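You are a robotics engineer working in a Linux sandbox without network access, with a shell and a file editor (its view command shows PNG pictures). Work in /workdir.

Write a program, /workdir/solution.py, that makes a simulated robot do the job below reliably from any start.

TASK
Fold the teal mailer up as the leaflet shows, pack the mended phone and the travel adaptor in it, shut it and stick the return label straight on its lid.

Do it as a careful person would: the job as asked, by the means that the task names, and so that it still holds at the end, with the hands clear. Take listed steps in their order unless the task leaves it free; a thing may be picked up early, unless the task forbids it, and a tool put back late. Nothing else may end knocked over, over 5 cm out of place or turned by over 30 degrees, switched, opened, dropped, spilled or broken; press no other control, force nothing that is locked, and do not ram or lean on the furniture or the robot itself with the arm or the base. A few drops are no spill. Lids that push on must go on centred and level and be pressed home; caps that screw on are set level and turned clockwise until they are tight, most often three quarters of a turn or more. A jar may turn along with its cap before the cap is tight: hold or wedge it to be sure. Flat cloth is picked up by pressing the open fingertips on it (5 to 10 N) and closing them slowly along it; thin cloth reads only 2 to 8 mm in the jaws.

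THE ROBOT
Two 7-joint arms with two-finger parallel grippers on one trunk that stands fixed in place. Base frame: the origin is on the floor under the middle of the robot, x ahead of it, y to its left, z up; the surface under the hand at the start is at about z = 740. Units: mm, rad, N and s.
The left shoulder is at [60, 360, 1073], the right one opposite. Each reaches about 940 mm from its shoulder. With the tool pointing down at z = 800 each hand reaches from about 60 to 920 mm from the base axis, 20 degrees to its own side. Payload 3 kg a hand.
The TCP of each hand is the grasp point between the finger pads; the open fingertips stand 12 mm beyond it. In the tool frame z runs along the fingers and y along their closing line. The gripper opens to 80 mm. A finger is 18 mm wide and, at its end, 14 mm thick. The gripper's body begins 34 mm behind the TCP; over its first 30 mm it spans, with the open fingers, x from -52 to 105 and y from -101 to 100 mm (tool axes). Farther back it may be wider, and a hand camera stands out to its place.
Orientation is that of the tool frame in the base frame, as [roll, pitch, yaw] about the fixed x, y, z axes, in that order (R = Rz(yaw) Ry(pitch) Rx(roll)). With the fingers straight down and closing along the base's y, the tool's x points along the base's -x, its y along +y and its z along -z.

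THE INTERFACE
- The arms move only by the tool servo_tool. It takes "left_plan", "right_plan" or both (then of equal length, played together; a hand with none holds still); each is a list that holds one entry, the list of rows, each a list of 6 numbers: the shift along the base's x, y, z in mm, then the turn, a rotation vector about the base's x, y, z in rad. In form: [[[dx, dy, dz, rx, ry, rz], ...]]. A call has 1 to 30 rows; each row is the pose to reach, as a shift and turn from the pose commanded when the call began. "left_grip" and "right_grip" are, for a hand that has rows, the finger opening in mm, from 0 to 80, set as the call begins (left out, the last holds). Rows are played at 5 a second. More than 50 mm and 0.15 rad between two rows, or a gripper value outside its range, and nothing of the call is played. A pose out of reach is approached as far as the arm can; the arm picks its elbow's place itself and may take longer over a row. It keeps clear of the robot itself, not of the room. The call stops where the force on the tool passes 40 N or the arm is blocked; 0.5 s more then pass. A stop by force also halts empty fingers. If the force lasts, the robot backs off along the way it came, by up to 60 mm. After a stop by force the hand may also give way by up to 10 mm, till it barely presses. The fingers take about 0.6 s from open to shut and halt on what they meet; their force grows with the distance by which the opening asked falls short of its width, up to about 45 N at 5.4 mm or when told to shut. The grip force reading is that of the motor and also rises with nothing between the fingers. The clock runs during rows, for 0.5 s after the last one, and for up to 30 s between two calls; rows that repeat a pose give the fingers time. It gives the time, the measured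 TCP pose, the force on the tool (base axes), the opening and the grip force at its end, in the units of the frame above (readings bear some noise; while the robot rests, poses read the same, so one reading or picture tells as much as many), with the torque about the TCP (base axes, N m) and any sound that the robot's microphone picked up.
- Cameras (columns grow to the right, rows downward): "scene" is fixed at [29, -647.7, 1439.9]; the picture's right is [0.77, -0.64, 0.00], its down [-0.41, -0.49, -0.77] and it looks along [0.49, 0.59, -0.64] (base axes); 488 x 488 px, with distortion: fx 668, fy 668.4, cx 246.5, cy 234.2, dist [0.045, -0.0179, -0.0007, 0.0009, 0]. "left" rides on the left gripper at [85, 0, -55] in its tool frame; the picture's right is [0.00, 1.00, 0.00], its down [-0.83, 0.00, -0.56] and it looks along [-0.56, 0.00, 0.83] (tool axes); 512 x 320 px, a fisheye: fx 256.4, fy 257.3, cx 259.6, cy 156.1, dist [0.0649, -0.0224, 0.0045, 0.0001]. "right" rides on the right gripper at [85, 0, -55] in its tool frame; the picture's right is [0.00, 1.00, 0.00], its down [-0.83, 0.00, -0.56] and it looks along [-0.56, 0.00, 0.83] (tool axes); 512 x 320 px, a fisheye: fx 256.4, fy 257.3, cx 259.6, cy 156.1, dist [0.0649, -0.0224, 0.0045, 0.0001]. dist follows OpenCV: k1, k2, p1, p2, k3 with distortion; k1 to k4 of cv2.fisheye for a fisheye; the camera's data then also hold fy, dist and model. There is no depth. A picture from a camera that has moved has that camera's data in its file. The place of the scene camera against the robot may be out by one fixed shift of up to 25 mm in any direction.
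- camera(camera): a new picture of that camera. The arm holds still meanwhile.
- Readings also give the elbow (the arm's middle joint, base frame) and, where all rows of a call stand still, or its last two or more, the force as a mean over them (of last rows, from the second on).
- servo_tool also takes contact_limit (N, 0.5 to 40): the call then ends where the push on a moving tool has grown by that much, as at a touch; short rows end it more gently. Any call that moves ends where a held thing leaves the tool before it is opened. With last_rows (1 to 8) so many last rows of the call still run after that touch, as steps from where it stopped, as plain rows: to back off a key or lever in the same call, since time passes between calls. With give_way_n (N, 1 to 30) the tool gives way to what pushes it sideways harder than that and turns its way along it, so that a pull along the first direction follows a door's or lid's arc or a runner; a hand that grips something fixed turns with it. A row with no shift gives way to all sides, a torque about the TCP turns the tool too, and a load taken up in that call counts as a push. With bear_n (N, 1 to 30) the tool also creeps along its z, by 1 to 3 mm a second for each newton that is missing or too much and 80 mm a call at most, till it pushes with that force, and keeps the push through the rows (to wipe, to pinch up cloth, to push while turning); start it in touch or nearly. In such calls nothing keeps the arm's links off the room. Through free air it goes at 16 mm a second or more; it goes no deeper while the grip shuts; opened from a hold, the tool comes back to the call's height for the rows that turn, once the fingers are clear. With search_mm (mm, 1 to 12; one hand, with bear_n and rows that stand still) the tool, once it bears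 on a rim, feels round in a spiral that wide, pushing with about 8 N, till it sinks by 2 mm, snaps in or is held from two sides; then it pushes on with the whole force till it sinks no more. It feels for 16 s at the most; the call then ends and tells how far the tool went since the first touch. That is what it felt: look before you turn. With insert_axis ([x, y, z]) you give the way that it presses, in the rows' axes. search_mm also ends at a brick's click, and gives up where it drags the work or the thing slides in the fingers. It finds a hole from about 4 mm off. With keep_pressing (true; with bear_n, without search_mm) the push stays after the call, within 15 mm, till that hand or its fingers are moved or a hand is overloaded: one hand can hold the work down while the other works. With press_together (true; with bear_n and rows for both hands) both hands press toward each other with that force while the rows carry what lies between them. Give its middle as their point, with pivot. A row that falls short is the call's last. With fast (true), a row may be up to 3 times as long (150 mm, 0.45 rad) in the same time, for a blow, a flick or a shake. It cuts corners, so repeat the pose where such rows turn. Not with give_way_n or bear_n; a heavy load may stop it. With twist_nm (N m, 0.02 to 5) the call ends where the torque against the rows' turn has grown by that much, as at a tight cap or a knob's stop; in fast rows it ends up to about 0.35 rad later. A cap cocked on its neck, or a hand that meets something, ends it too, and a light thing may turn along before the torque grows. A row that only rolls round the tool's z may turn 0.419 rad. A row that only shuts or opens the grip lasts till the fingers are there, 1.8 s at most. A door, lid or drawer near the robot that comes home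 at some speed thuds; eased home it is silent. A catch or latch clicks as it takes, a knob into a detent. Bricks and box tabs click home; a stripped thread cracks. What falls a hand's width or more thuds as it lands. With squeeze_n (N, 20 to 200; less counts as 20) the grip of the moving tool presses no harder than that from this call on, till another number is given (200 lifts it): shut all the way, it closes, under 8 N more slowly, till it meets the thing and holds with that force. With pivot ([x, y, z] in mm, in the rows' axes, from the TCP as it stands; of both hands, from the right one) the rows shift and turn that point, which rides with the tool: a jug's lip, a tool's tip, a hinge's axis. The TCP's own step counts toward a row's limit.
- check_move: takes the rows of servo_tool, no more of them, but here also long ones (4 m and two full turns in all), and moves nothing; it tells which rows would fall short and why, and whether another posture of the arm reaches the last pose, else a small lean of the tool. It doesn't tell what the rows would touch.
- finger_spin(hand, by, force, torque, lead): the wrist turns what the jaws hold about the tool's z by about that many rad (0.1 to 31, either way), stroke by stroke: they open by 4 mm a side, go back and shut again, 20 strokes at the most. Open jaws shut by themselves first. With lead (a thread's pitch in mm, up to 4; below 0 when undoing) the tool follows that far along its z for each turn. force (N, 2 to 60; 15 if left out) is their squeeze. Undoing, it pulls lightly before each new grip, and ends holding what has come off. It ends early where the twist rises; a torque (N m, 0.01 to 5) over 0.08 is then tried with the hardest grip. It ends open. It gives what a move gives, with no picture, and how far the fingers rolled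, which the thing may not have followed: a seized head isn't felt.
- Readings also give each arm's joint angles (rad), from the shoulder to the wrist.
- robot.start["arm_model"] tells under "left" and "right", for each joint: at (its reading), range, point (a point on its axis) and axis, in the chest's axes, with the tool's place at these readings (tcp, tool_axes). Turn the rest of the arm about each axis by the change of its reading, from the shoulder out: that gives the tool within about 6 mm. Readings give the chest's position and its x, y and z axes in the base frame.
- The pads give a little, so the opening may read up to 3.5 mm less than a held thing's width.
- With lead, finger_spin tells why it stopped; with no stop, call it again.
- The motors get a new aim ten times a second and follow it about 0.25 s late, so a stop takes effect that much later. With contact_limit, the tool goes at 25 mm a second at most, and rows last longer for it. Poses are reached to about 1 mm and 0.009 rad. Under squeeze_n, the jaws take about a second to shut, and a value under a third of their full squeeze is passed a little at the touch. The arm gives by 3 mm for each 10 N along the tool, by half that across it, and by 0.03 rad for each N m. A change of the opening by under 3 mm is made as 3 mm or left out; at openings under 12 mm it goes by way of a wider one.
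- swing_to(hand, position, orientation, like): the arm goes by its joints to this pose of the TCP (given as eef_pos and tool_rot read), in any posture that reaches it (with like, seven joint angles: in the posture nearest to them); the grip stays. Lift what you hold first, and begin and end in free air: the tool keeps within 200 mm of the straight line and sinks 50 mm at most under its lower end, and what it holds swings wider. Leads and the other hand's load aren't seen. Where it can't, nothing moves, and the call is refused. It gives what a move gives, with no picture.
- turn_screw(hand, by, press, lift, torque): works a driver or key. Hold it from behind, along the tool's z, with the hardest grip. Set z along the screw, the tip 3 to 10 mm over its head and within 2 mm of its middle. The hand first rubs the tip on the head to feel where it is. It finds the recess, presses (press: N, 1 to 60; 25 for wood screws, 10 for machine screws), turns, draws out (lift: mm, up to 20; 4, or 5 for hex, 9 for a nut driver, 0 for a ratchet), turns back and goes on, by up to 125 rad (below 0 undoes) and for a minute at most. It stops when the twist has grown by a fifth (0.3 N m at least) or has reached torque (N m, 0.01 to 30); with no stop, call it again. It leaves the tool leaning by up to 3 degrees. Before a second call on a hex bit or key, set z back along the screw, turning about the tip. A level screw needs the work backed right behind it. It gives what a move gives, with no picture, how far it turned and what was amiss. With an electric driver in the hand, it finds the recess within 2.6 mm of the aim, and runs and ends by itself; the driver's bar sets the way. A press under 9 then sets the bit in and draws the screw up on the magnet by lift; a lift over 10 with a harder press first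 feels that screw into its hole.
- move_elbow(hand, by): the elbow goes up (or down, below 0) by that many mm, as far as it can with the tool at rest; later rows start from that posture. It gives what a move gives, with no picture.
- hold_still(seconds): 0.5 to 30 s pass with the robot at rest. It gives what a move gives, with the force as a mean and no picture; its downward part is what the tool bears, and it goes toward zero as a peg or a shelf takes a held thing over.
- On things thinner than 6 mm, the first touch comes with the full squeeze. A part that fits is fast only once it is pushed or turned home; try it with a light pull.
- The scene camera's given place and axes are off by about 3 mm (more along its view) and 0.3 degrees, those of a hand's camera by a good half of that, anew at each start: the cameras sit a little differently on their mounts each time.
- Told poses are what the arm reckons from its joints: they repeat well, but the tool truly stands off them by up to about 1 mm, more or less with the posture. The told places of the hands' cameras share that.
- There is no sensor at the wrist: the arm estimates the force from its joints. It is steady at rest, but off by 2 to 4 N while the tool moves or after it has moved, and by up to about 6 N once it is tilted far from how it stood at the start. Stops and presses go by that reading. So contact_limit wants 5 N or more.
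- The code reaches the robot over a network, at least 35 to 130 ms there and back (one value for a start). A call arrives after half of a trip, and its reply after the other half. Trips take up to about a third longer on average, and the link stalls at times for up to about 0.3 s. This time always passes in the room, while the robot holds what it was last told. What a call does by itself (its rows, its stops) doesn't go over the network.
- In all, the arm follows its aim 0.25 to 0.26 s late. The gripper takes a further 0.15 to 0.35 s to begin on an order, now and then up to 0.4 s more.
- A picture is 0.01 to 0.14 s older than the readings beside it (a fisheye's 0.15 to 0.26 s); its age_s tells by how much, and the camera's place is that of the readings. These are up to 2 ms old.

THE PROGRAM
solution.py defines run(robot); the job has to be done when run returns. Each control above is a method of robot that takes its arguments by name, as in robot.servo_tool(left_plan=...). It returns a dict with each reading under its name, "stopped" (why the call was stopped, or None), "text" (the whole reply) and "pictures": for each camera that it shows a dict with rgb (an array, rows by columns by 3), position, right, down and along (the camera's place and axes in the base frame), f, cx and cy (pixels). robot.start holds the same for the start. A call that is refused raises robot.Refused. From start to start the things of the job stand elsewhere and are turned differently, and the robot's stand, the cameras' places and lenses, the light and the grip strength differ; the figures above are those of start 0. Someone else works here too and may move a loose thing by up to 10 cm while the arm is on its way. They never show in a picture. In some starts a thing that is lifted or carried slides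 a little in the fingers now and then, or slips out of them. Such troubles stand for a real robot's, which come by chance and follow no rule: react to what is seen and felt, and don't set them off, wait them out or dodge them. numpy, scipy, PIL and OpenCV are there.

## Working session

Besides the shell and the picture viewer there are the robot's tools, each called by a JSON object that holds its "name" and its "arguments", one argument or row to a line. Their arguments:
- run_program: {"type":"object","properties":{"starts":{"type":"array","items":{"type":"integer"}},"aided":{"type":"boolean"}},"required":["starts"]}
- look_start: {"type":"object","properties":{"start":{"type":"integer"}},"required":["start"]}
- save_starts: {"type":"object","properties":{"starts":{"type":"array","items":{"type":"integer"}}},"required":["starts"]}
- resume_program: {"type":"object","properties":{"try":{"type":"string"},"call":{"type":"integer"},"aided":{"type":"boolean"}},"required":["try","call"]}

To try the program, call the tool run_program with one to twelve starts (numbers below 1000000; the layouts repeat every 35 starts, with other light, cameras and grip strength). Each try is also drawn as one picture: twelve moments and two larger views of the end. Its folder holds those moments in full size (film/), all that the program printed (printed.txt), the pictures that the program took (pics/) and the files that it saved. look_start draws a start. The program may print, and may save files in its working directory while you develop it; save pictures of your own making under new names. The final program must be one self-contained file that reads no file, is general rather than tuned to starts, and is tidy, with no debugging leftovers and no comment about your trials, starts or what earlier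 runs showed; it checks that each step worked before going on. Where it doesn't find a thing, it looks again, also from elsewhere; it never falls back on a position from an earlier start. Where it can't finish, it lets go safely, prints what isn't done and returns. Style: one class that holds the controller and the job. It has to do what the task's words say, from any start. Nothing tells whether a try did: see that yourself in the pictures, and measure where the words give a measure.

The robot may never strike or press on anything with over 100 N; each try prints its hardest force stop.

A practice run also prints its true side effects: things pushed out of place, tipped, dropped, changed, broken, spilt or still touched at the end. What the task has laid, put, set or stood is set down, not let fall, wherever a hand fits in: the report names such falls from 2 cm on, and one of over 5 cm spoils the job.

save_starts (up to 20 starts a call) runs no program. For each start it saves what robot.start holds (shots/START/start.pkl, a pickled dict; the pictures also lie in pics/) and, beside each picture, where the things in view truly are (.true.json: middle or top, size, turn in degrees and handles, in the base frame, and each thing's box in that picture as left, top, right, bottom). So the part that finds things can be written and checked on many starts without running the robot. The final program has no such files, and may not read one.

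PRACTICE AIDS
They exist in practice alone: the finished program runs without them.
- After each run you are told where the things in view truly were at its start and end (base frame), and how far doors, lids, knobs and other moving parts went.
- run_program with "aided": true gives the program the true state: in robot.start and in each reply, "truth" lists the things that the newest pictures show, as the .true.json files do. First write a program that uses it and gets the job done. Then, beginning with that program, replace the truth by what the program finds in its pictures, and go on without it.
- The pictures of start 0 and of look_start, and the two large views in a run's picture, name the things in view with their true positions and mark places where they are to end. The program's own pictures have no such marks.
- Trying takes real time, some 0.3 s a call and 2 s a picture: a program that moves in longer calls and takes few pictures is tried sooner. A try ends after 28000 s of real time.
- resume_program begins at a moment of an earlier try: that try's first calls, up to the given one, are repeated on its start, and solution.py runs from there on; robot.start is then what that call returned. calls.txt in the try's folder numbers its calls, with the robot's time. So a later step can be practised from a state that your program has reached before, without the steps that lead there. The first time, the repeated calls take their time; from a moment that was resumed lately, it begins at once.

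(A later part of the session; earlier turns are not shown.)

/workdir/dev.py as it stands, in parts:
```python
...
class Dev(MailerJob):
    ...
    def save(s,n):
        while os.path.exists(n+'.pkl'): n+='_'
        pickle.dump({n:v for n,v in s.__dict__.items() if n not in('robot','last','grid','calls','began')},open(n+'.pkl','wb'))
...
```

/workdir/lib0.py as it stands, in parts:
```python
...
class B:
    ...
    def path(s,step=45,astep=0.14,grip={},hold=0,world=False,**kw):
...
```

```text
truly, at the start (base frame, mm): teal mailer middle [603.0, 12.0, 741.0], turned -50.0 degrees; mended phone middle [787.0, 362.0, 748.0], turned -97.0 degrees; teal mailer inside top [606.0, 15.0, 743.0], turned -50.0 degrees; travel adaptor middle [543.0, 318.0, 751.0], turned -178.0 degrees; return label middle [753.0, -197.0, 815.0], turned -117.0 degrees; teal mailer front wall middle [539.0, -41.0, 741.0], turned to 0.0 degrees (shut 90.0, open 0.0); teal mailer right front ear middle [609.0, -123.0, 741.0], turned to -0.0 degrees (shut 90.0, open 0.0); teal mailer left front ear middle [471.0, 42.0, 741.0], turned to -0.0 degrees (shut 90.0, open 0.0); teal mailer right outer wall middle [680.0, -80.0, 741.0], turned to -0.0 degrees (shut 90.0, open 0.0); teal mailer right wall top middle [702.0, -107.0, 741.0], turned to -0.0 degrees (shut 90.0, open 0.0); teal mailer right inner wall middle [724.0, -133.0, 741.0], turned to -0.0 degrees (shut 90.0, open 0.0); teal mailer left outer wall middle [525.0, 104.0, 741.0], turned to -0.0 degrees (shut 90.0, open 0.0); teal mailer left inner wall middle [481.0, 156.0, 741.0], turned to -0.0 degrees (shut 90.0, open 0.0); teal mailer left lid wing middle [664.0, 194.0, 741.0], turned to 0.0 degrees (shut 90.0, open 0.0);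 teal mailer right back ear middle [734.0, -18.0, 741.0], turned to 0.0 degrees (shut 90.0, open 0.0); teal mailer back wall middle [666.0, 65.0, 741.0], turned to -0.0 degrees (shut 90.0, open 0.0)
truly, at the end (base frame, mm): teal mailer middle [532.0, 124.0, 741.0], turned -92.0 degrees; return label middle [531.0, 106.0, 804.0], turned -92.0 degrees; teal mailer left wall top middle [535.0, 209.0, 805.0], turned to 90.0 degrees (shut 90.0, open 0.0); teal mailer left outer wall middle [535.0, 213.0, 773.0], turned to 89.6 degrees (shut 90.0, open 0.0); teal mailer left lid wing middle [536.0, 201.0, 779.0], turned to 90.4 degrees (shut 90.0, open 0.0); teal mailer left inner wall middle [535.0, 206.0, 774.0], turned to 89.3 degrees (shut 90.0, open 0.0); teal mailer lid middle [532.0, 124.0, 802.0], turned to 91.5 degrees (shut 90.0, open 0.0); teal mailer back wall middle [583.0, 122.0, 773.0], turned to 91.2 degrees (shut 90.0, open 0.0); teal mailer front wall middle [480.0, 126.0, 773.0], turned to 89.2 degrees (shut 90.0, open 0.0); teal mailer tuck flap middle [483.0, 126.0, 772.0], turned to 88.1 degrees (shut 90.0, open 0.0); teal mailer right wall top middle [528.0, 39.0, 805.0], turned to 90.4 degrees (shut 90.0, open 0.0); label feeder middle [799.0, -220.0, 777.0], turned -117.0 degrees; teal mailer right outer wall middle [528.0, 36.0, 773.0], turned to 89.6 degrees (shut 90.0, open 0.0); teal mailer right inner wall middle [529.0, 43.0, 774.0], turned to 89.0 degrees (shut 90.0, open 0.0); teal mailer right lid wing middle [530.0, 47.0, 779.0], turned to 90.1 degrees (shut 90.0, open 0.0); laptop disk middle [618.0, -525.0, 797.0], turned 0.0 degrees
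truly, parts that move: teal mailer front wall turns from 90 (shut) to 0 (open) degrees: 0 at the start, 0 to 122.1 on the way, 89.2 at the end; teal mailer right front ear turns from 90 (shut) to 0 (open) degrees: -0 at the start, -0.6 to 137.9 on the way, 89.4 at the end; teal mailer left front ear turns from 90 (shut) to 0 (open) degrees: -0 at the start, -0 to 149.4 on the way, 89.4 at the end; teal mailer right outer wall turns from 90 (shut) to 0 (open) degrees: -0 at the start, -2.1 to 90.4 on the way, 89.6 at the end; teal mailer right wall top turns from 90 (shut) to 0 (open) degrees: -0 at the start, -0.2 to 99 on the way, 90.4 at the end; teal mailer right inner wall turns from 90 (shut) to 0 (open) degrees: -0 at the start, -0.1 to 110.6 on the way, 89 at the end; teal mailer left outer wall turns from 90 (shut) to 0 (open) degrees: -0 at the start, -0 to 90.4 on the way, 89.6 at the end; teal mailer left inner wall turns from 90 (shut) to 0 (open) degrees: -0 at the start, -0 to 109.4 on the way, 89.3 at the end
The mailer is folded, packed, shut and labelled.

start 14027: the program ran to its end; ended at 1198 s after 747 calls; force stops 1, the hardest at 52 N; side effects: none; picture: runs/170_start14027/film.png
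truly, at the start (base frame, mm): teal mailer middle [595.0, 38.0, 741.0], turned -32.0 degrees; mended phone middle [541.0, 352.0, 748.0], turned -137.0 degrees; teal mailer inside top [597.0, 41.0, 743.0], turned -32.0 degrees; travel adaptor middle [660.0, 417.0, 751.0], turned -55.0 degrees; return label middle [460.0, -287.0, 815.0], turned -88.0 degrees; teal mailer left lid wing middle [598.0, 230.0, 741.0], turned to 0.0 degrees (shut 90.0, open 0.0); teal mailer left back ear middle [548.0, 164.0, 741.0], turned to 0.0 degrees (shut 90.0, open 0.0); teal mailer left inner wall middle [435.0, 138.0, 741.0], turned to -0.0 degrees (shut 90.0, open 0.0); teal mailer left wall top middle [464.0, 120.0, 741.0], turned to -0.0 degrees (shut 90.0, open 0.0); teal mailer left front ear middle [461.0, 26.0, 741.0], turned to -0.0 degrees (shut 90.0, open 0.0); teal mailer left outer wall middle [494.0, 102.0, 741.0], turned to -0.0 degrees (shut 90.0, open 0.0); teal mailer front wall middle [551.0, -32.0, 741.0], turned to 0.0 degrees (shut 90.0, open 0.0); teal mailer lid middle [683.0, 177.0, 741.0], turned to -0.0 degrees (shut 90.0, open 0.0); teal mailer tuck flap middle [724.0, 243.0, 741.0], turned to -0.0 degrees (shut 90.0, open 0.0); teal mailer back wall middle [640.0, 108.0, 741.0], turned to -0.0 degrees (shut 90.0, open 0.0); label feeder middle [511.0, -286.0, 777.0], turned -88.0 degrees
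truly, at the end (base frame, mm): teal mailer middle [532.0, 73.0, 741.0], turned -91.0 degrees; return label middle [531.0, 54.0, 804.0], turned -90.0 degrees; label feeder middle [511.0, -286.0, 777.0], turned -88.0 degrees; teal mailer left wall top middle [533.0, 158.0, 804.0], turned to 91.4 degrees (shut 90.0, open 0.0); teal mailer left outer wall middle [533.0, 161.0, 773.0], turned to 89.6 degrees (shut 90.0, open 0.0); teal mailer left lid wing middle [535.0, 149.0, 779.0], turned to 91.9 degrees (shut 90.0, open 0.0); teal mailer left inner wall middle [533.0, 154.0, 774.0], turned to 88.0 degrees (shut 90.0, open 0.0); teal mailer right wall top middle [531.0, -12.0, 805.0], turned to 89.2 degrees (shut 90.0, open 0.0); teal mailer lid middle [533.0, 73.0, 802.0], turned to 91.5 degrees (shut 90.0, open 0.0); laptop disk middle [568.0, -525.0, 797.0], turned 0.0 degrees; teal mailer right outer wall middle [531.0, -16.0, 773.0], turned to 89.6 degrees (shut 90.0, open 0.0); teal mailer right inner wall middle [531.0, -9.0, 774.0], turned to 90.2 degrees (shut 90.0, open 0.0); teal mailer right lid wing middle [533.0, -4.0, 779.0], turned to 90.0 degrees (shut 90.0, open 0.0); teal mailer back wall middle [583.0, 72.0, 773.0], turned to 91.2 degrees (shut 90.0, open 0.0); teal mailer front wall middle [480.0, 74.0, 773.0], turned to 89.2 degrees (shut 90.0, open 0.0); teal mailer tuck flap middle [483.0, 73.0, 772.0], turned to 88.1 degrees (shut 90.0, open 0.0)
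truly, parts that move: teal mailer left lid wing turns from 90 (shut) to 0 (open) degrees: 0 at the start, -13.5 to 172 on the way, 91.9 at the end; teal mailer left back ear turns from 90 (shut) to 0 (open) degrees: 0 at the start, -0.1 to 144.1 on the way, 89.5 at the end; teal mailer left inner wall turns from 90 (shut) to 0 (open) degrees: -0 at the start, -0 to 110.4 on the way, 88 at the end; teal mailer left wall top turns from 90 (shut) to 0 (open) degrees: -0 at the start, -0 to 99.5 on the way, 91.4 at the end; teal mailer left front ear turns from 90 (shut) to 0 (open) degrees: -0 at the start, -0.2 to 149.2 on the way, 89.4 at the end; teal mailer left outer wall turns from 90 (shut) to 0 (open) degrees: -0 at the start, -0 to 90.4 on the way, 89.6 at the end; teal mailer front wall turns from 90 (shut) to 0 (open) degrees: 0 at the start, -0.1 to 123.8 on the way, 89.2 at the end; teal mailer lid turns from 90 (shut) to 0 (open) degrees: -0 at the start, -65.9 to 91.5 on the way, 91.5 at the end
The mailer is folded, packed, shut and labelled.

start 14030: the program ran to its end; ended at 1250 s after 788 calls; force stops 1, the hardest at 49 N; side effects: none; picture: runs/170_start14030/film.png
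truly, at the start (base frame, mm): teal mailer middle [484.0, -84.0, 741.0], turned -33.0 degrees; mended phone middle [456.0, 349.0, 748.0], turned -126.0 degrees; teal mailer inside top [486.0, -80.0, 743.0], turned -33.0 degrees; travel adaptor middle [666.0, 200.0, 751.0], turned -78.0 degrees; return label middle [649.0, -348.0, 815.0], turned -104.0 degrees; teal mailer left lid wing middle [489.0, 109.0, 741.0], turned to 0.0 degrees (shut 90.0, open 0.0); teal mailer tuck flap middle [615.0, 119.0, 741.0], turned to -0.0 degrees (shut 90.0, open 0.0); teal mailer lid middle [573.0, 54.0, 741.0], turned to -0.0 degrees (shut 90.0, open 0.0); teal mailer left back ear middle [438.0, 43.0, 741.0], turned to 0.0 degrees (shut 90.0, open 0.0); teal mailer back wall middle [529.0, -14.0, 741.0], turned to -0.0 degrees (shut 90.0, open 0.0); teal mailer right front ear middle [529.0, -211.0, 741.0], turned to -0.0 degrees (shut 90.0, open 0.0); teal mailer right wall top middle [614.0, -168.0, 741.0], turned to -0.0 degrees (shut 90.0, open 0.0); teal mailer right outer wall middle [584.0, -149.0, 741.0], turned to -0.0 degrees (shut 90.0, open 0.0); teal mailer right inner wall middle [642.0, -186.0, 741.0], turned to -0.0 degrees (shut 90.0, open 0.0); label feeder middle [699.0, -360.0, 777.0], turned -104.0 degrees; teal mailer right lid wing middle [657.0, 0.0, 741.0], turned to 0.0 degrees (shut 90.0, open 0.0)
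truly, at the end (base frame, mm): teal mailer middle [534.0, 66.0, 741.0], turned -91.0 degrees; return label middle [535.0, 48.0, 804.0], turned -91.0 degrees; teal mailer left wall top middle [535.0, 151.0, 804.0], turned to 91.1 degrees (shut 90.0, open 0.0); teal mailer left outer wall middle [535.0, 155.0, 773.0], turned to 89.6 degrees (shut 90.0, open 0.0); teal mailer left lid wing middle [537.0, 143.0, 779.0], turned to 91.0 degrees (shut 90.0, open 0.0); teal mailer left inner wall middle [535.0, 148.0, 774.0], turned to 88.3 degrees (shut 90.0, open 0.0); label feeder middle [699.0, -359.0, 777.0], turned -104.0 degrees; teal mailer right wall top middle [533.0, -19.0, 805.0], turned to 90.0 degrees (shut 90.0, open 0.0); teal mailer right outer wall middle [533.0, -22.0, 773.0], turned to 89.6 degrees (shut 90.0, open 0.0); teal mailer lid middle [534.0, 66.0, 802.0], turned to 91.5 degrees (shut 90.0, open 0.0); teal mailer right inner wall middle [533.0, -15.0, 774.0], turned to 89.4 degrees (shut 90.0, open 0.0); teal mailer right lid wing middle [535.0, -10.0, 779.0], turned to 91.2 degrees (shut 90.0, open 0.0); teal mailer back wall middle [585.0, 65.0, 773.0], turned to 91.1 degrees (shut 90.0, open 0.0); teal mailer front wall middle [482.0, 67.0, 773.0], turned to 89.2 degrees (shut 90.0, open 0.0); teal mailer tuck flap middle [485.0, 67.0, 772.0], turned to 88.1 degrees (shut 90.0, open 0.0); mailer leaflet middle [916.0, -141.0, 873.0], turned -95.0 degrees
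truly, parts that move: teal mailer left lid wing turns from 90 (shut) to 0 (open) degrees: 0 at the start, -14.3 to 172 on the way, 91 at the end; teal mailer tuck flap turns from 90 (shut) to 0 (open) degrees: -0 at the start, -0 to 122.1 on the way, 88.1 at the end; teal mailer lid turns from 90 (shut) to 0 (open) degrees: -0 at the start, -66 to 91.5 on the way, 91.5 at the end; teal mailer left back ear turns from 90 (shut) to 0 (open) degrees: 0 at the start, 0 to 146 on the way, 89.5 at the end; teal mailer back wall turns from 90 (shut) to 0 (open) degrees: -0 at the start, -0 to 137.6 on the way, 91.1 at the end; teal mailer right front ear turns from 90 (shut) to 0 (open) degrees: -0 at the start, -1 to 133.3 on the way, 89.4 at the end; teal mailer right wall top turns from 90 (shut) to 0 (open) degrees: -0 at the start, -0 to 99 on the way, 90 at the end; teal mailer right outer wall turns from 90 (shut) to 0 (open) degrees: -0 at the start, -1.7 to 90.3 on the way, 89.6 at the end
The mailer is folded, packed, shut and labelled.

start 14034: the program ran to its end; ended at 1262 s after 782 calls; force stops 0; side effects: none; picture: runs/170_start14034/film.png
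truly, at the start (base frame, mm): teal mailer middle [553.0, 53.0, 741.0], turned -116.0 degrees; mended phone middle [717.0, 467.0, 748.0], turned 159.0 degrees; teal mailer inside top [557.0, 51.0, 743.0], turned -116.0 degrees; travel adaptor middle [838.0, 291.0, 751.0], turned 175.0 degrees; return label middle [775.0, -127.0, 815.0], turned -128.0 degrees; teal mailer right back ear middle [579.0, -79.0, 741.0], turned to 0.0 degrees (shut 90.0, open 0.0); teal mailer right lid wing middle [657.0, -109.0, 741.0], turned to 0.0 degrees (shut 90.0, open 0.0); teal mailer right inner wall middle [470.0, -117.0, 741.0], turned to -0.0 degrees (shut 90.0, open 0.0); teal mailer right wall top middle [485.0, -86.0, 741.0], turned to -0.0 degrees (shut 90.0, open 0.0); teal mailer right outer wall middle [500.0, -55.0, 741.0], turned to -0.0 degrees (shut 90.0, open 0.0); teal mailer left front ear middle [527.0, 185.0, 741.0], turned to -0.0 degrees (shut 90.0, open 0.0); teal mailer back wall middle [628.0, 17.0, 741.0], turned to -0.0 degrees (shut 90.0, open 0.0); teal mailer lid middle [701.0, -19.0, 741.0], turned to -0.0 degrees (shut 90.0, open 0.0); teal mailer right front ear middle [433.0, -8.0, 741.0], turned to -0.0 degrees (shut 90.0, open 0.0); label feeder middle [816.0, -158.0, 777.0], turned -128.0 degrees; teal mailer tuck flap middle [771.0, -53.0, 741.0], turned to -0.0 degrees (shut 90.0, open 0.0)
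truly, at the end (base frame, mm): teal mailer middle [535.0, 190.0, 741.0], turned -91.0 degrees; return label middle [533.0, 173.0, 804.0], turned -91.0 degrees; teal mailer left wall top middle [536.0, 275.0, 804.0], turned to 93.5 degrees (shut 90.0, open 0.0); teal mailer left outer wall middle [536.0, 278.0, 773.0], turned to 89.6 degrees (shut 90.0, open 0.0); teal mailer left lid wing middle [538.0, 266.0, 779.0], turned to 92.8 degrees (shut 90.0, open 0.0); teal mailer left inner wall middle [536.0, 271.0, 773.0], turned to 85.8 degrees (shut 90.0, open 0.0); teal mailer lid middle [535.0, 190.0, 802.0], turned to 91.5 degrees (shut 90.0, open 0.0); teal mailer back wall middle [585.0, 189.0, 773.0], turned to 91.2 degrees (shut 90.0, open 0.0); teal mailer front wall middle [483.0, 191.0, 773.0], turned to 89.2 degrees (shut 90.0, open 0.0); teal mailer tuck flap middle [486.0, 191.0, 772.0], turned to 88.1 degrees (shut 90.0, open 0.0); teal mailer right wall top middle [533.0, 105.0, 805.0], turned to 89.5 degrees (shut 90.0, open 0.0); label feeder middle [816.0, -158.0, 777.0], turned -128.0 degrees; teal mailer right lid wing middle [534.0, 113.0, 779.0], turned to 89.1 degrees (shut 90.0, open 0.0); teal mailer right inner wall middle [533.0, 109.0, 774.0], turned to 89.8 degrees (shut 90.0, open 0.0); teal mailer right outer wall middle [533.0, 101.0, 773.0], turned to 89.6 degrees (shut 90.0, open 0.0); laptop disk middle [618.0, -525.0, 797.0], turned 0.0 degrees
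truly, parts that move: teal mailer right back ear turns from 90 (shut) to 0 (open) degrees: 0 at the start, 0 to 143.3 on the way, 89.5 at the end; teal mailer right lid wing turns from 90 (shut) to 0 (open) degrees: 0 at the start, -13.8 to 172 on the way, 89.1 at the end; teal mailer right inner wall turns from 90 (shut) to 0 (open) degrees: -0 at the start, -0.1 to 111.6 on the way, 89.8 at the end; teal mailer right wall top turns from 90 (shut) to 0 (open) degrees: -0 at the start, -0.2 to 89.9 on the way, 89.5 at the end; teal mailer right outer wall turns from 90 (shut) to 0 (open) degrees: -0 at the start, -0.4 to 90.4 on the way, 89.6 at the end; teal mailer left front ear turns from 90 (shut) to 0 (open) degrees: -0 at the start, -0.8 to 148.2 on the way, 89.4 at the end; teal mailer back wall turns from 90 (shut) to 0 (open) degrees: -0 at the start, -0.7 to 133.8 on the way, 91.2 at the end; teal mailer lid turns from 90 (shut) to 0 (open) degrees: -0 at the start, -65.7 to 91.5 on the way, 91.5 at the end
The mailer is folded, packed, shut and labelled.
```

```bash
cd /workdir && cmp solution.py final_v4.py && echo same && wc solution.py && ls runs | grep '^170' && ls runs/170_start14004 && cat runs/170_start14004/printed.txt && echo ---- && cat runs/170_start14014/printed.txt && ls runs/170_start14004/pics runs/170_start14014/pics
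```

```text
same
 2006 11118 96021 solution.py
170_start14001
170_start14004
170_start14009
170_start14010
170_start14014
170_start14017
170_start14019
170_start14023
170_start14024
170_start14027
170_start14030
170_start14034
calls.txt
film
film.png
pics
printed.txt
solution.py
The adaptor has slipped out of the jaws.
The mailer is folded, packed, shut and labelled.
----
The adaptor has slipped out of the jaws.
The mailer is folded, packed, shut and labelled.
runs/170_start14004/pics:
000_left.json
000_left.png
000_right.json
000_right.png
000_scene.json
000_scene.png
002_left.json
002_left.png
003_right.json
003_right.png
006_left.json
006_left.png
007_right.json
007_right.png
009_left.json
009_left.png
010_right.json
010_right.png
013_left.json
013_left.png
014_right.json
014_right.png
016_left.json
016_left.png
017_right.json
017_right.png
020_left.json
020_left.png
021_right.json
021_right.png
023_left.json
023_left.png
024_right.json
024_right.png
030_left.json
030_left.png
032_left.json
032_left.png
037_left.json
037_left.png
043_left.json
043_left.png
052_left.json
052_left.png
054_left.json
054_left.png
067_left.json
067_left.png
072_left.json
072_left.png
076_left.json
076_left.png
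077_left.json
077_left.png
084_left.json
084_left.png
086_left.json
086_left.png
096_left.json
096_left.png
104_left.json
104_left.png
105_right.json
105_right.png
115_left.json
115_left.png
116_right.json
116_right.png
128_left.json
128_left.png
129_right.json
129_right.png
139_left.json
139_left.png
140_right.json
140_right.png
152_left.json
152_left.png
153_right.json
153_right.png
193_right.json
193_right.png
225_left.json
225_left.png
264_left.json
264_left.png
288_right.json
288_right.png
325_right.json
325_right.png
342_right.json
342_right.png
368_left.json
368_left.png
389_right.json
389_right.png
434_right.json
434_right.png
474_left.json
474_left.png
505_left.json
505_left.png
520_left.json
520_left.png
527_left.json
527_left.png
529_left.json
529_left.png
533_left.json
533_left.png
544_left.json
544_left.png
550_left.json
550_left.png
557_left.json
557_left.png
559_left.json
559_left.png
572_left.json
572_left.png
579_left.json
579_left.png
596_left.json
596_left.png
629_left.json
629_left.png
654_right.json
654_right.png
678_left.json
678_left.png
737_left.json
737_left.png
739_left.json
739_left.png
741_left.json
741_left.png
761_right.json
761_right.png
765_right.json
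765_right.png
771_right.json
771_right.png
791_left.json
791_left.png
842_left.json
842_left.png
846_left.json
846_left.png

runs/170_start14014/pics:
000_left.json
000_left.png
000_right.json
000_right.png
000_scene.json
000_scene.png
002_left.json
002_left.png
003_right.json
003_right.png
006_left.json
006_left.png
007_right.json
007_right.png
009_left.json
009_left.png
010_right.json
010_right.png
013_left.json
013_left.png
014_right.json
014_right.png
016_left.json
016_left.png
017_right.json
017_right.png
020_left.json
020_left.png
021_right.json
021_right.png
023_left.json
023_left.png
024_right.json
024_right.png
030_left.json
030_left.png
032_left.json
032_left.png
042_left.json
042_left.png
051_left.json
051_left.png
053_left.json
053_left.png
058_left.json
058_left.png
064_left.json
064_left.png
073_left.json
073_left.png
074_right.json
074_right.png
090_left.json
090_left.png
091_right.json
091_right.png
101_left.json
101_left.png
102_right.json
102_right.png
115_left.json
115_left.png
116_right.json
116_right.png
125_left.json
125_left.png
126_right.json
126_right.png
138_left.json
138_left.png
139_right.json
139_right.png
178_right.json
178_right.png
215_left.json
215_left.png
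261_left.json
261_left.png
284_right.json
284_right.png
329_right.json
329_right.png
346_right.json
346_right.png
366_left.json
366_left.png
387_right.json
387_right.png
431_right.json
431_right.png
471_left.json
471_left.png
500_left.json
500_left.png
514_left.json
514_left.png
521_left.json
521_left.png
523_left.json
523_left.png
527_left.json
527_left.png
538_left.json
538_left.png
544_left.json
544_left.png
551_left.json
551_left.png
553_left.json
553_left.png
567_left.json
567_left.png
571_left.json
571_left.png
575_left.json
575_left.png
586_left.json
586_left.png
593_left.json
593_left.png
595_left.json
595_left.png
609_left.json
609_left.png
615_left.json
615_left.png
633_left.json
633_left.png
662_left.json
662_left.png
686_right.json
686_right.png
704_left.json
704_left.png
756_left.json
756_left.png
758_left.json
758_left.png
760_left.json
760_left.png
781_right.json
781_right.png
785_right.json
785_right.png
794_right.json
794_right.png
814_left.json
814_left.png
865_left.json
865_left.png
869_left.json
869_left.png
```

View /workdir/runs/170_start14004/film.png

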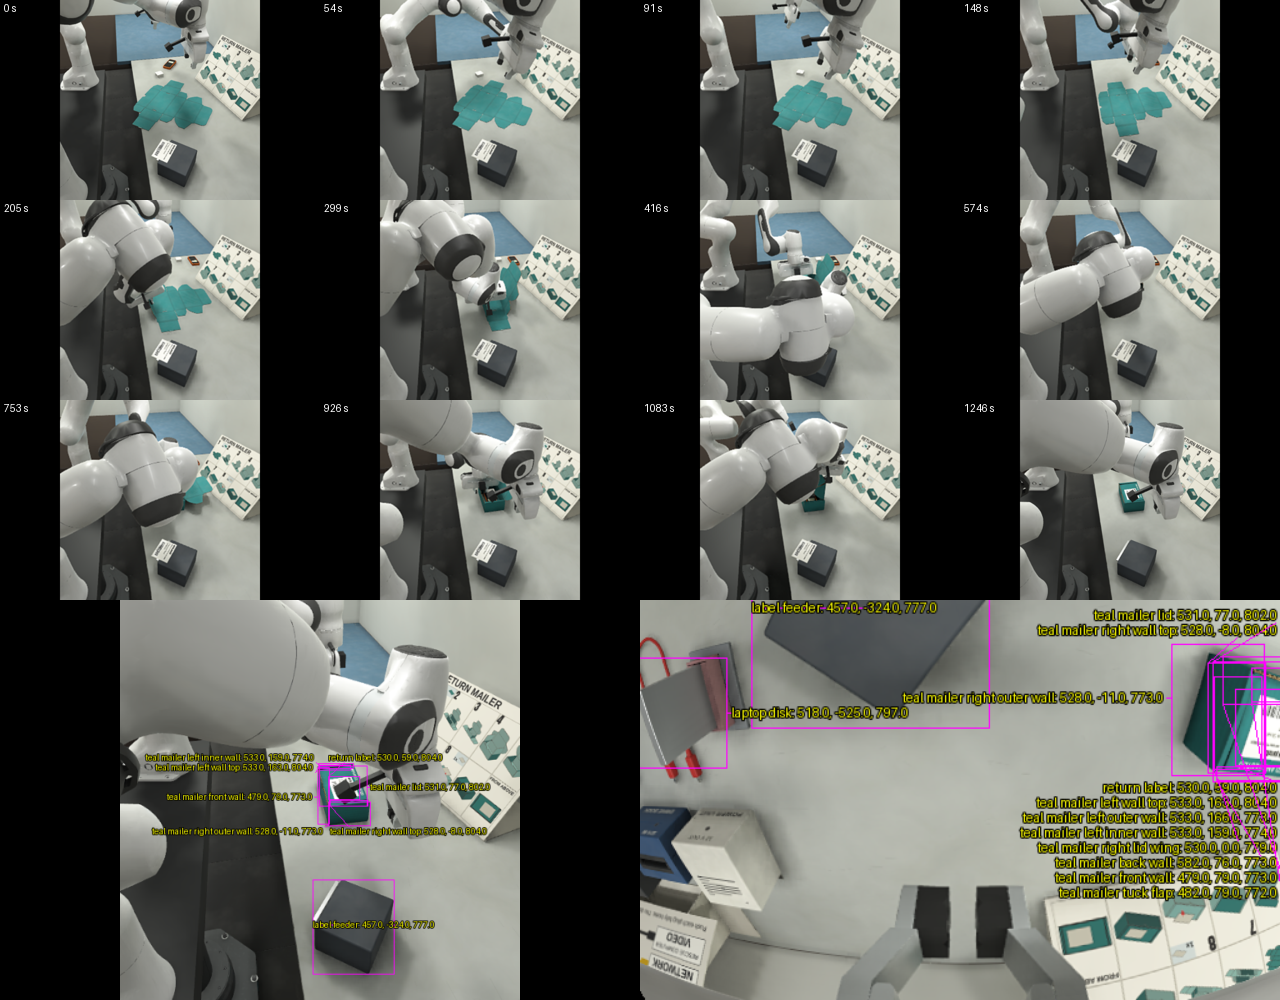

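View /workdir/runs/170_start14014/film.png

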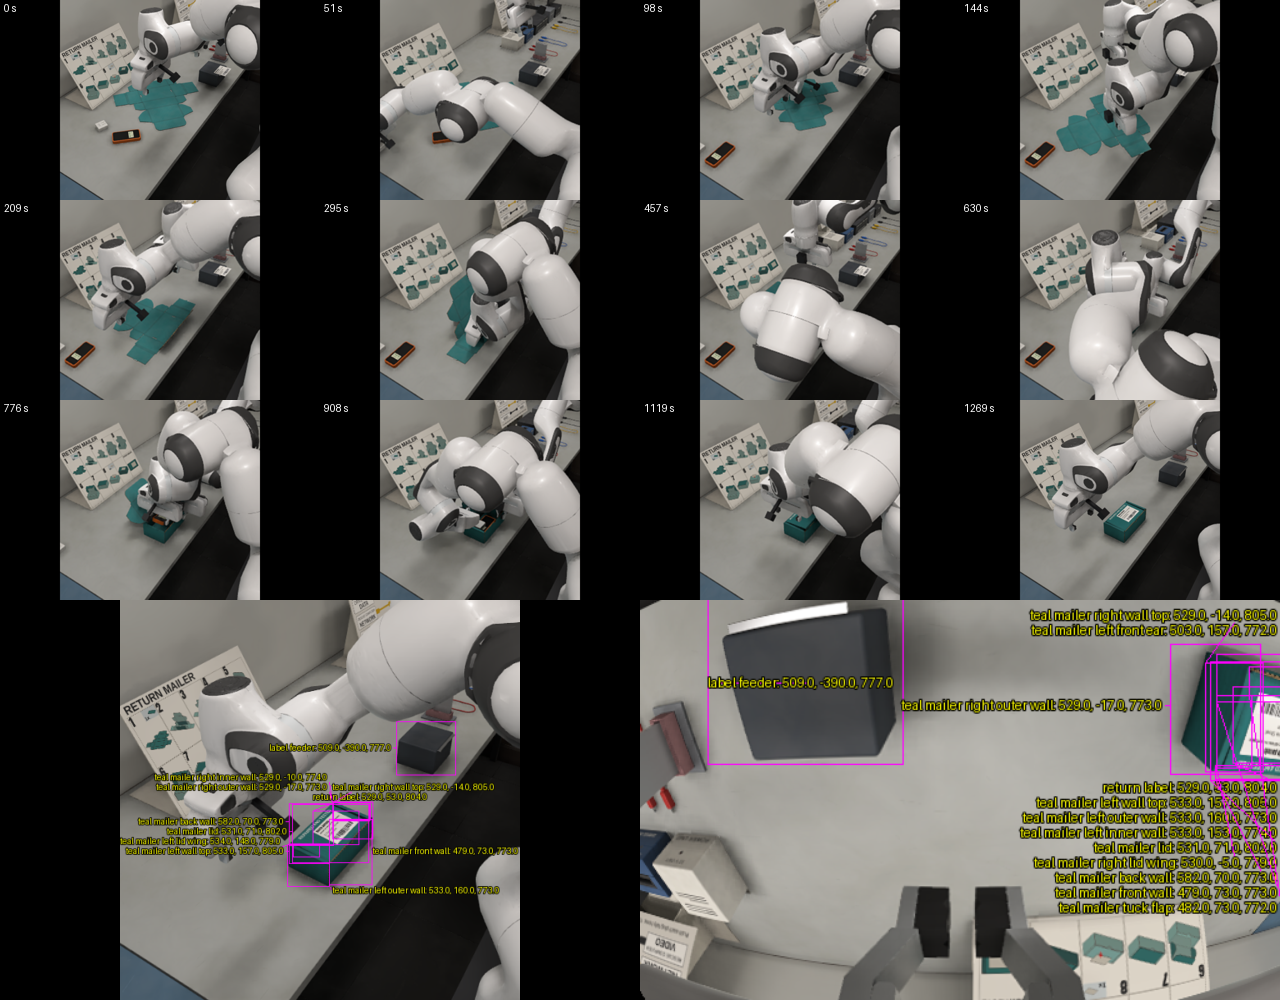

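```bash
cd /workdir && python3 - <<'E'
from PIL import Image, ImageDraw
import glob,os
for s in (14004,14014):
    fs=[f for f in sorted(glob.glob(f'runs/170_start{s}/pics/*_left.png')) if 520<=int(os.path.basename(f)[:3])<=665]
    fs=fs[-12:]
    W,H=512,320
    im=Image.new('RGB',(W*3,H*4))
    for i,f in enumerate(fs):
        p=Image.open(f).convert('RGB').resize((W,H)); ImageDraw.Draw(p).text((5,5),os.path.basename(f),fill=(255,255,0))
        im.paste(p,((i%3)*W,(i//3)*H))
    im.save(f'/tmp/pack_{s}.png')
E
grep -n "def " solution.py | sed -n 1,200p; sed -n 570,600p runs/170_start14004/calls.txt | cut -c1-160
```

```text
22:def vec(*values):
26:def sind(angle):
30:def cosd(angle):
34:def wrap(angle):
38:def at(x=0, y=0, z=0):
44:def turn(rotation_vector):
50:def rx(angle):
54:def ry(angle):
58:def rz(angle):
62:def flat(x, y, yaw):
66:def yaw_of(pose):
70:def apply(pose, points):
77:def step_to(a, b):
83:def apart(a, b):
88:def between(a, b, share):
95:def tool(camera, tilt=0):
100:def put(point, attitude, spot=(0, 0, 12)):
105:def mirror(pose, side):
110:def loop(corners, step=6):
119:def rect(x0, x1, y0, y1):
123:def rounded(hx, hy, r):
129:def raised(points, z):
133:def gap(points, pose, half):
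139:def blank_panels():
141:    def both(half):
190:    def __init__(self, robot):
214:    def pose(self, hand):
219:    def here(self, hand):
223:    def force(self, hand):
226:    def width(self, hand):
229:    def rows_along(self, paths, step, turn_step):
249:    def go(self, paths, grips=None, step=45, turn_step=8, hold=0, frame=None, load=False,
292:    def make_way(self, hand):
298:    def move(self, hand, path, grip=None, **options):
301:    def jaws(self, hand, grip, hold=3):
307:    def lift(self, hand, by, grip=None, **options):
310:    def withdraw(self, hand, by):
313:    def rise(self, hand, height):
325:    def links(self, hand, joints):
341:    def track(self, hand, joints, pose, rounds):
353:    def arm_balls(self, hand, joints):
361:    def postures_for(self, hand, path):
397:    def can_follow(self, hand, path):
403:    def swing(self, hand, pose, posture, splits=0):
427:    def bend_elbow(self, hand, pose):
434:    def poise(self, hand, path, height):
452:    def reach(self, hand, path, grip=None, height=None, frame=None):
463:    def home(self, hand):
470:    def hand_balls(self, hand, own):
484:    def view_of(self, hand, picture):
503:    def picture(self, hand):
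506:    def project(self, view, points):
514:    def in_sight(self, view, points):
527:    def sample(self, views, colour, points):
537:    def chart(self, views, colour, height):
542:    def match(self, chart, weights, radius, yaws):
556:    def cover(self, view, faces):
566:    def edges(self, view, faces, colour, reach):
577:        def profile(image, offsets, scale=1):
600:    def fit(self, views, model, spread, colour, reaches=(16, 12, 8, 5, 4, 3, 3)):
610:            def outward(state):
631:    def mailer_faces(pose, folds):
640:    def find_blank(self, views):
653:    def calibrate(self, views):
655:        def model(x):
663:    def find_thing(self, name, views, base=0, within=None):
671:        def band(p, low, high, middle=np.eye(4), size=half):
678:            def weights(p):
683:            def weights(p):
693:            def weights(p):
700:    def fit_thing(self, name, views, pose):
709:    def fit_mailer(self, views, pose, folds, changes):
715:        def state(x):
721:    def search_mailer(self, views, folds):
726:        def covered(pose):
736:    def measure(self, views, changes):
755:    def look_down(self, places, tilt=22, height=1110):
767:    def overview(self, x=500, y=20):
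770:    def locate_blank(self):
780:    def survey(self):
796:    def map_table(self, views):
801:        def step_in(values, places, low, high):
821:    def footprint(self, name):
827:    def occupied(self, names, blank=False):
836:    def distance_from(self, mask):
839:    def clearance(self, points, names):
845:    def spot(self, name, views, shape=None):
853:    def look_around(self, hand):
860:    def seek(self, name, views):
872:    def best_grip(self, name, grips, onward):
877:        def worth(grip):
888:    def width_of(name):
891:    def sits_well(self, name, grip):
901:    def in_box(self, name):
905:    def pick(self, name, grips, onward):
942:    def carry_thing(self, name, grips, onward):
969:    def lay_flat(self):
986:    def lay_out(self):
994:    def work_area(self):
1001:    def park(self, name):
1020:        def onward(grip):
1037:    def nook(x, y, camera, slack, z=0):
1042:    def nooks_for(self, poses):
1071:    def next_stroke(self, goal):
1080:        def branch(state, strokes, first):
1110:    def tug(self):
1124:    def slide(self, plan, poses):
1126:        def tips(slack, z):
1144:    def bring_blank(self):
1161:    def look(self, hand, **changes):
1174:    def demand(self, name, low, high):
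1178:    def check_pinch(self, hand, low=1.2, high=5.5):
1182:    def pin(self, hand, pose, force):
1191:    def on_front(x, angle, up, camera=0, lean=0):
1196:    def front_grip(self, hand, x, lean, up=46, angle=90):
1199:    def hold_front(self, hand, x=58, lean=17, up=46, then=()):
1226:    def release(self, hand, opening):
1236:    def rock_loose(self, hand, opening):
1245:    def part(self, hand, opening, away):
1257:    def let_go(self, hand):
1263:    def shift_to(self, x, y):
1267:    def drag(self, hand, y):
1274:    def prod(hand, x, y, z, front=0, out=0):
1280:    def crease_front(self):
1284:        def grip(angle):
1287:        def under(out, z):
1309:    def fold_front(self):
1317:    def fold_back(self):
1321:        def grip(tip, angle, y=0, z=-2):
1352:    def fold_ears(self, hand):
1354:        def pinch(end, angle):
1359:        def push(end, x, z=28):
1382:    def push_ears(self, hand):
1384:        def push(end, x, z=32):
1394:    def left_ears(self):
1398:    def right_ears(self):
1405:    def raise_side(self, hand):
1409:        def tips(*ways):
1433:    def raise_right(self):
1438:    def clamp_left(self):
1442:        def wedge(angle, roll):
1458:    def roll_side(self, hand):
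1460:        def push(x, z, out):
1463:        def curl(x, z, out):
1493:    def pinch_wall(self, hand):
1511:    def press_wall(self, hand, x, z, grip=None, step=1.5, hold=4):
1517:    def seat_tab(self, hand):
1546:    def ease_clamp(self):
1555:    def roll_right(self):
1556:        def lock():
1576:    def raise_left(self):
1581:    def roll_left(self):
1589:    def open_lid(self):
1591:        def tips(*ways):
1601:    def pack(self, name, grips, way, bases):
1617:    def pack_phone(self):
1622:    def pack_adaptor(self):
1629:    def lid(angle):
1633:    def fold_wing(self, hand, leaning):
1640:        def tip(angle, out, ahead):
1657:    def square_wing(self, hand):
1668:    def left_wing(self):
1673:    def right_wing(self):
1681:    def hold_side(self):
1697:    def fold_flap(self):
1700:        def grip(lid, flap, up=45):
1718:    def finger(point, lean, offset):
1722:    def on_flap(self, lid, flap, up, off=0):
1725:    def gable(self, lid, opening=38, flap=119):
1734:    def on_lid(self, lid, opening=62):
1738:    def bend_flap_in(self):
1742:        def sweep(lid, flap, off=0):
1755:    def tuck_flap(self):
1762:        def watch(lid):
1784:    def press_lid(self):
1798:    def on_label(self, bend, opening=0, out=2, z=0, tilt=0):
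1808:    def reach_label(self, hand):
1826:    def take_label(self):
1859:    def label_offset(self, place):
1863:        def model(x):
1873:    def stick_label(self):
1877:        def lay(*tilts):
1880:        def tack(x, y, z):
1921:    def clear_table(self):
1928:    def clear_hand(self, hand):
1945:    def free_hands(self, keep=()):
1950:    def recover(self):
1963:    def stages(self):
1982:    def attempt(self, name, steps):
1995:    def work(self):
2005:def run(robot):
570 910.9 s check_move
571 912.3 s servo_tool
572 912.4 s check_move
573 913.9 s servo_tool
574 917.0 s swing_to
575 917.0 s check_move
576 918.4 s servo_tool
577 918.5 s camera
578 919.5 s check_move
579 920.9 s servo_tool
580 922.1 s swing_to
581 922.2 s check_move
582 924.2 s servo_tool
583 925.8 s servo_tool
584 927.2 s servo_tool
585 927.3 s check_move
586 928.7 s servo_tool
587 931.9 s swing_to
588 932.0 s check_move
589 934.0 s servo_tool
590 936.2 s servo_tool
591 938.6 s servo_tool
592 943.2 s servo_tool
593 948.0 s servo_tool
594 950.2 s servo_tool
595 951.5 s servo_tool
596 951.6 s check_move
597 953.4 s servo_tool
598 956.6 s swing_to
599 956.7 s check_move
600 958.1 s servo_tool
```

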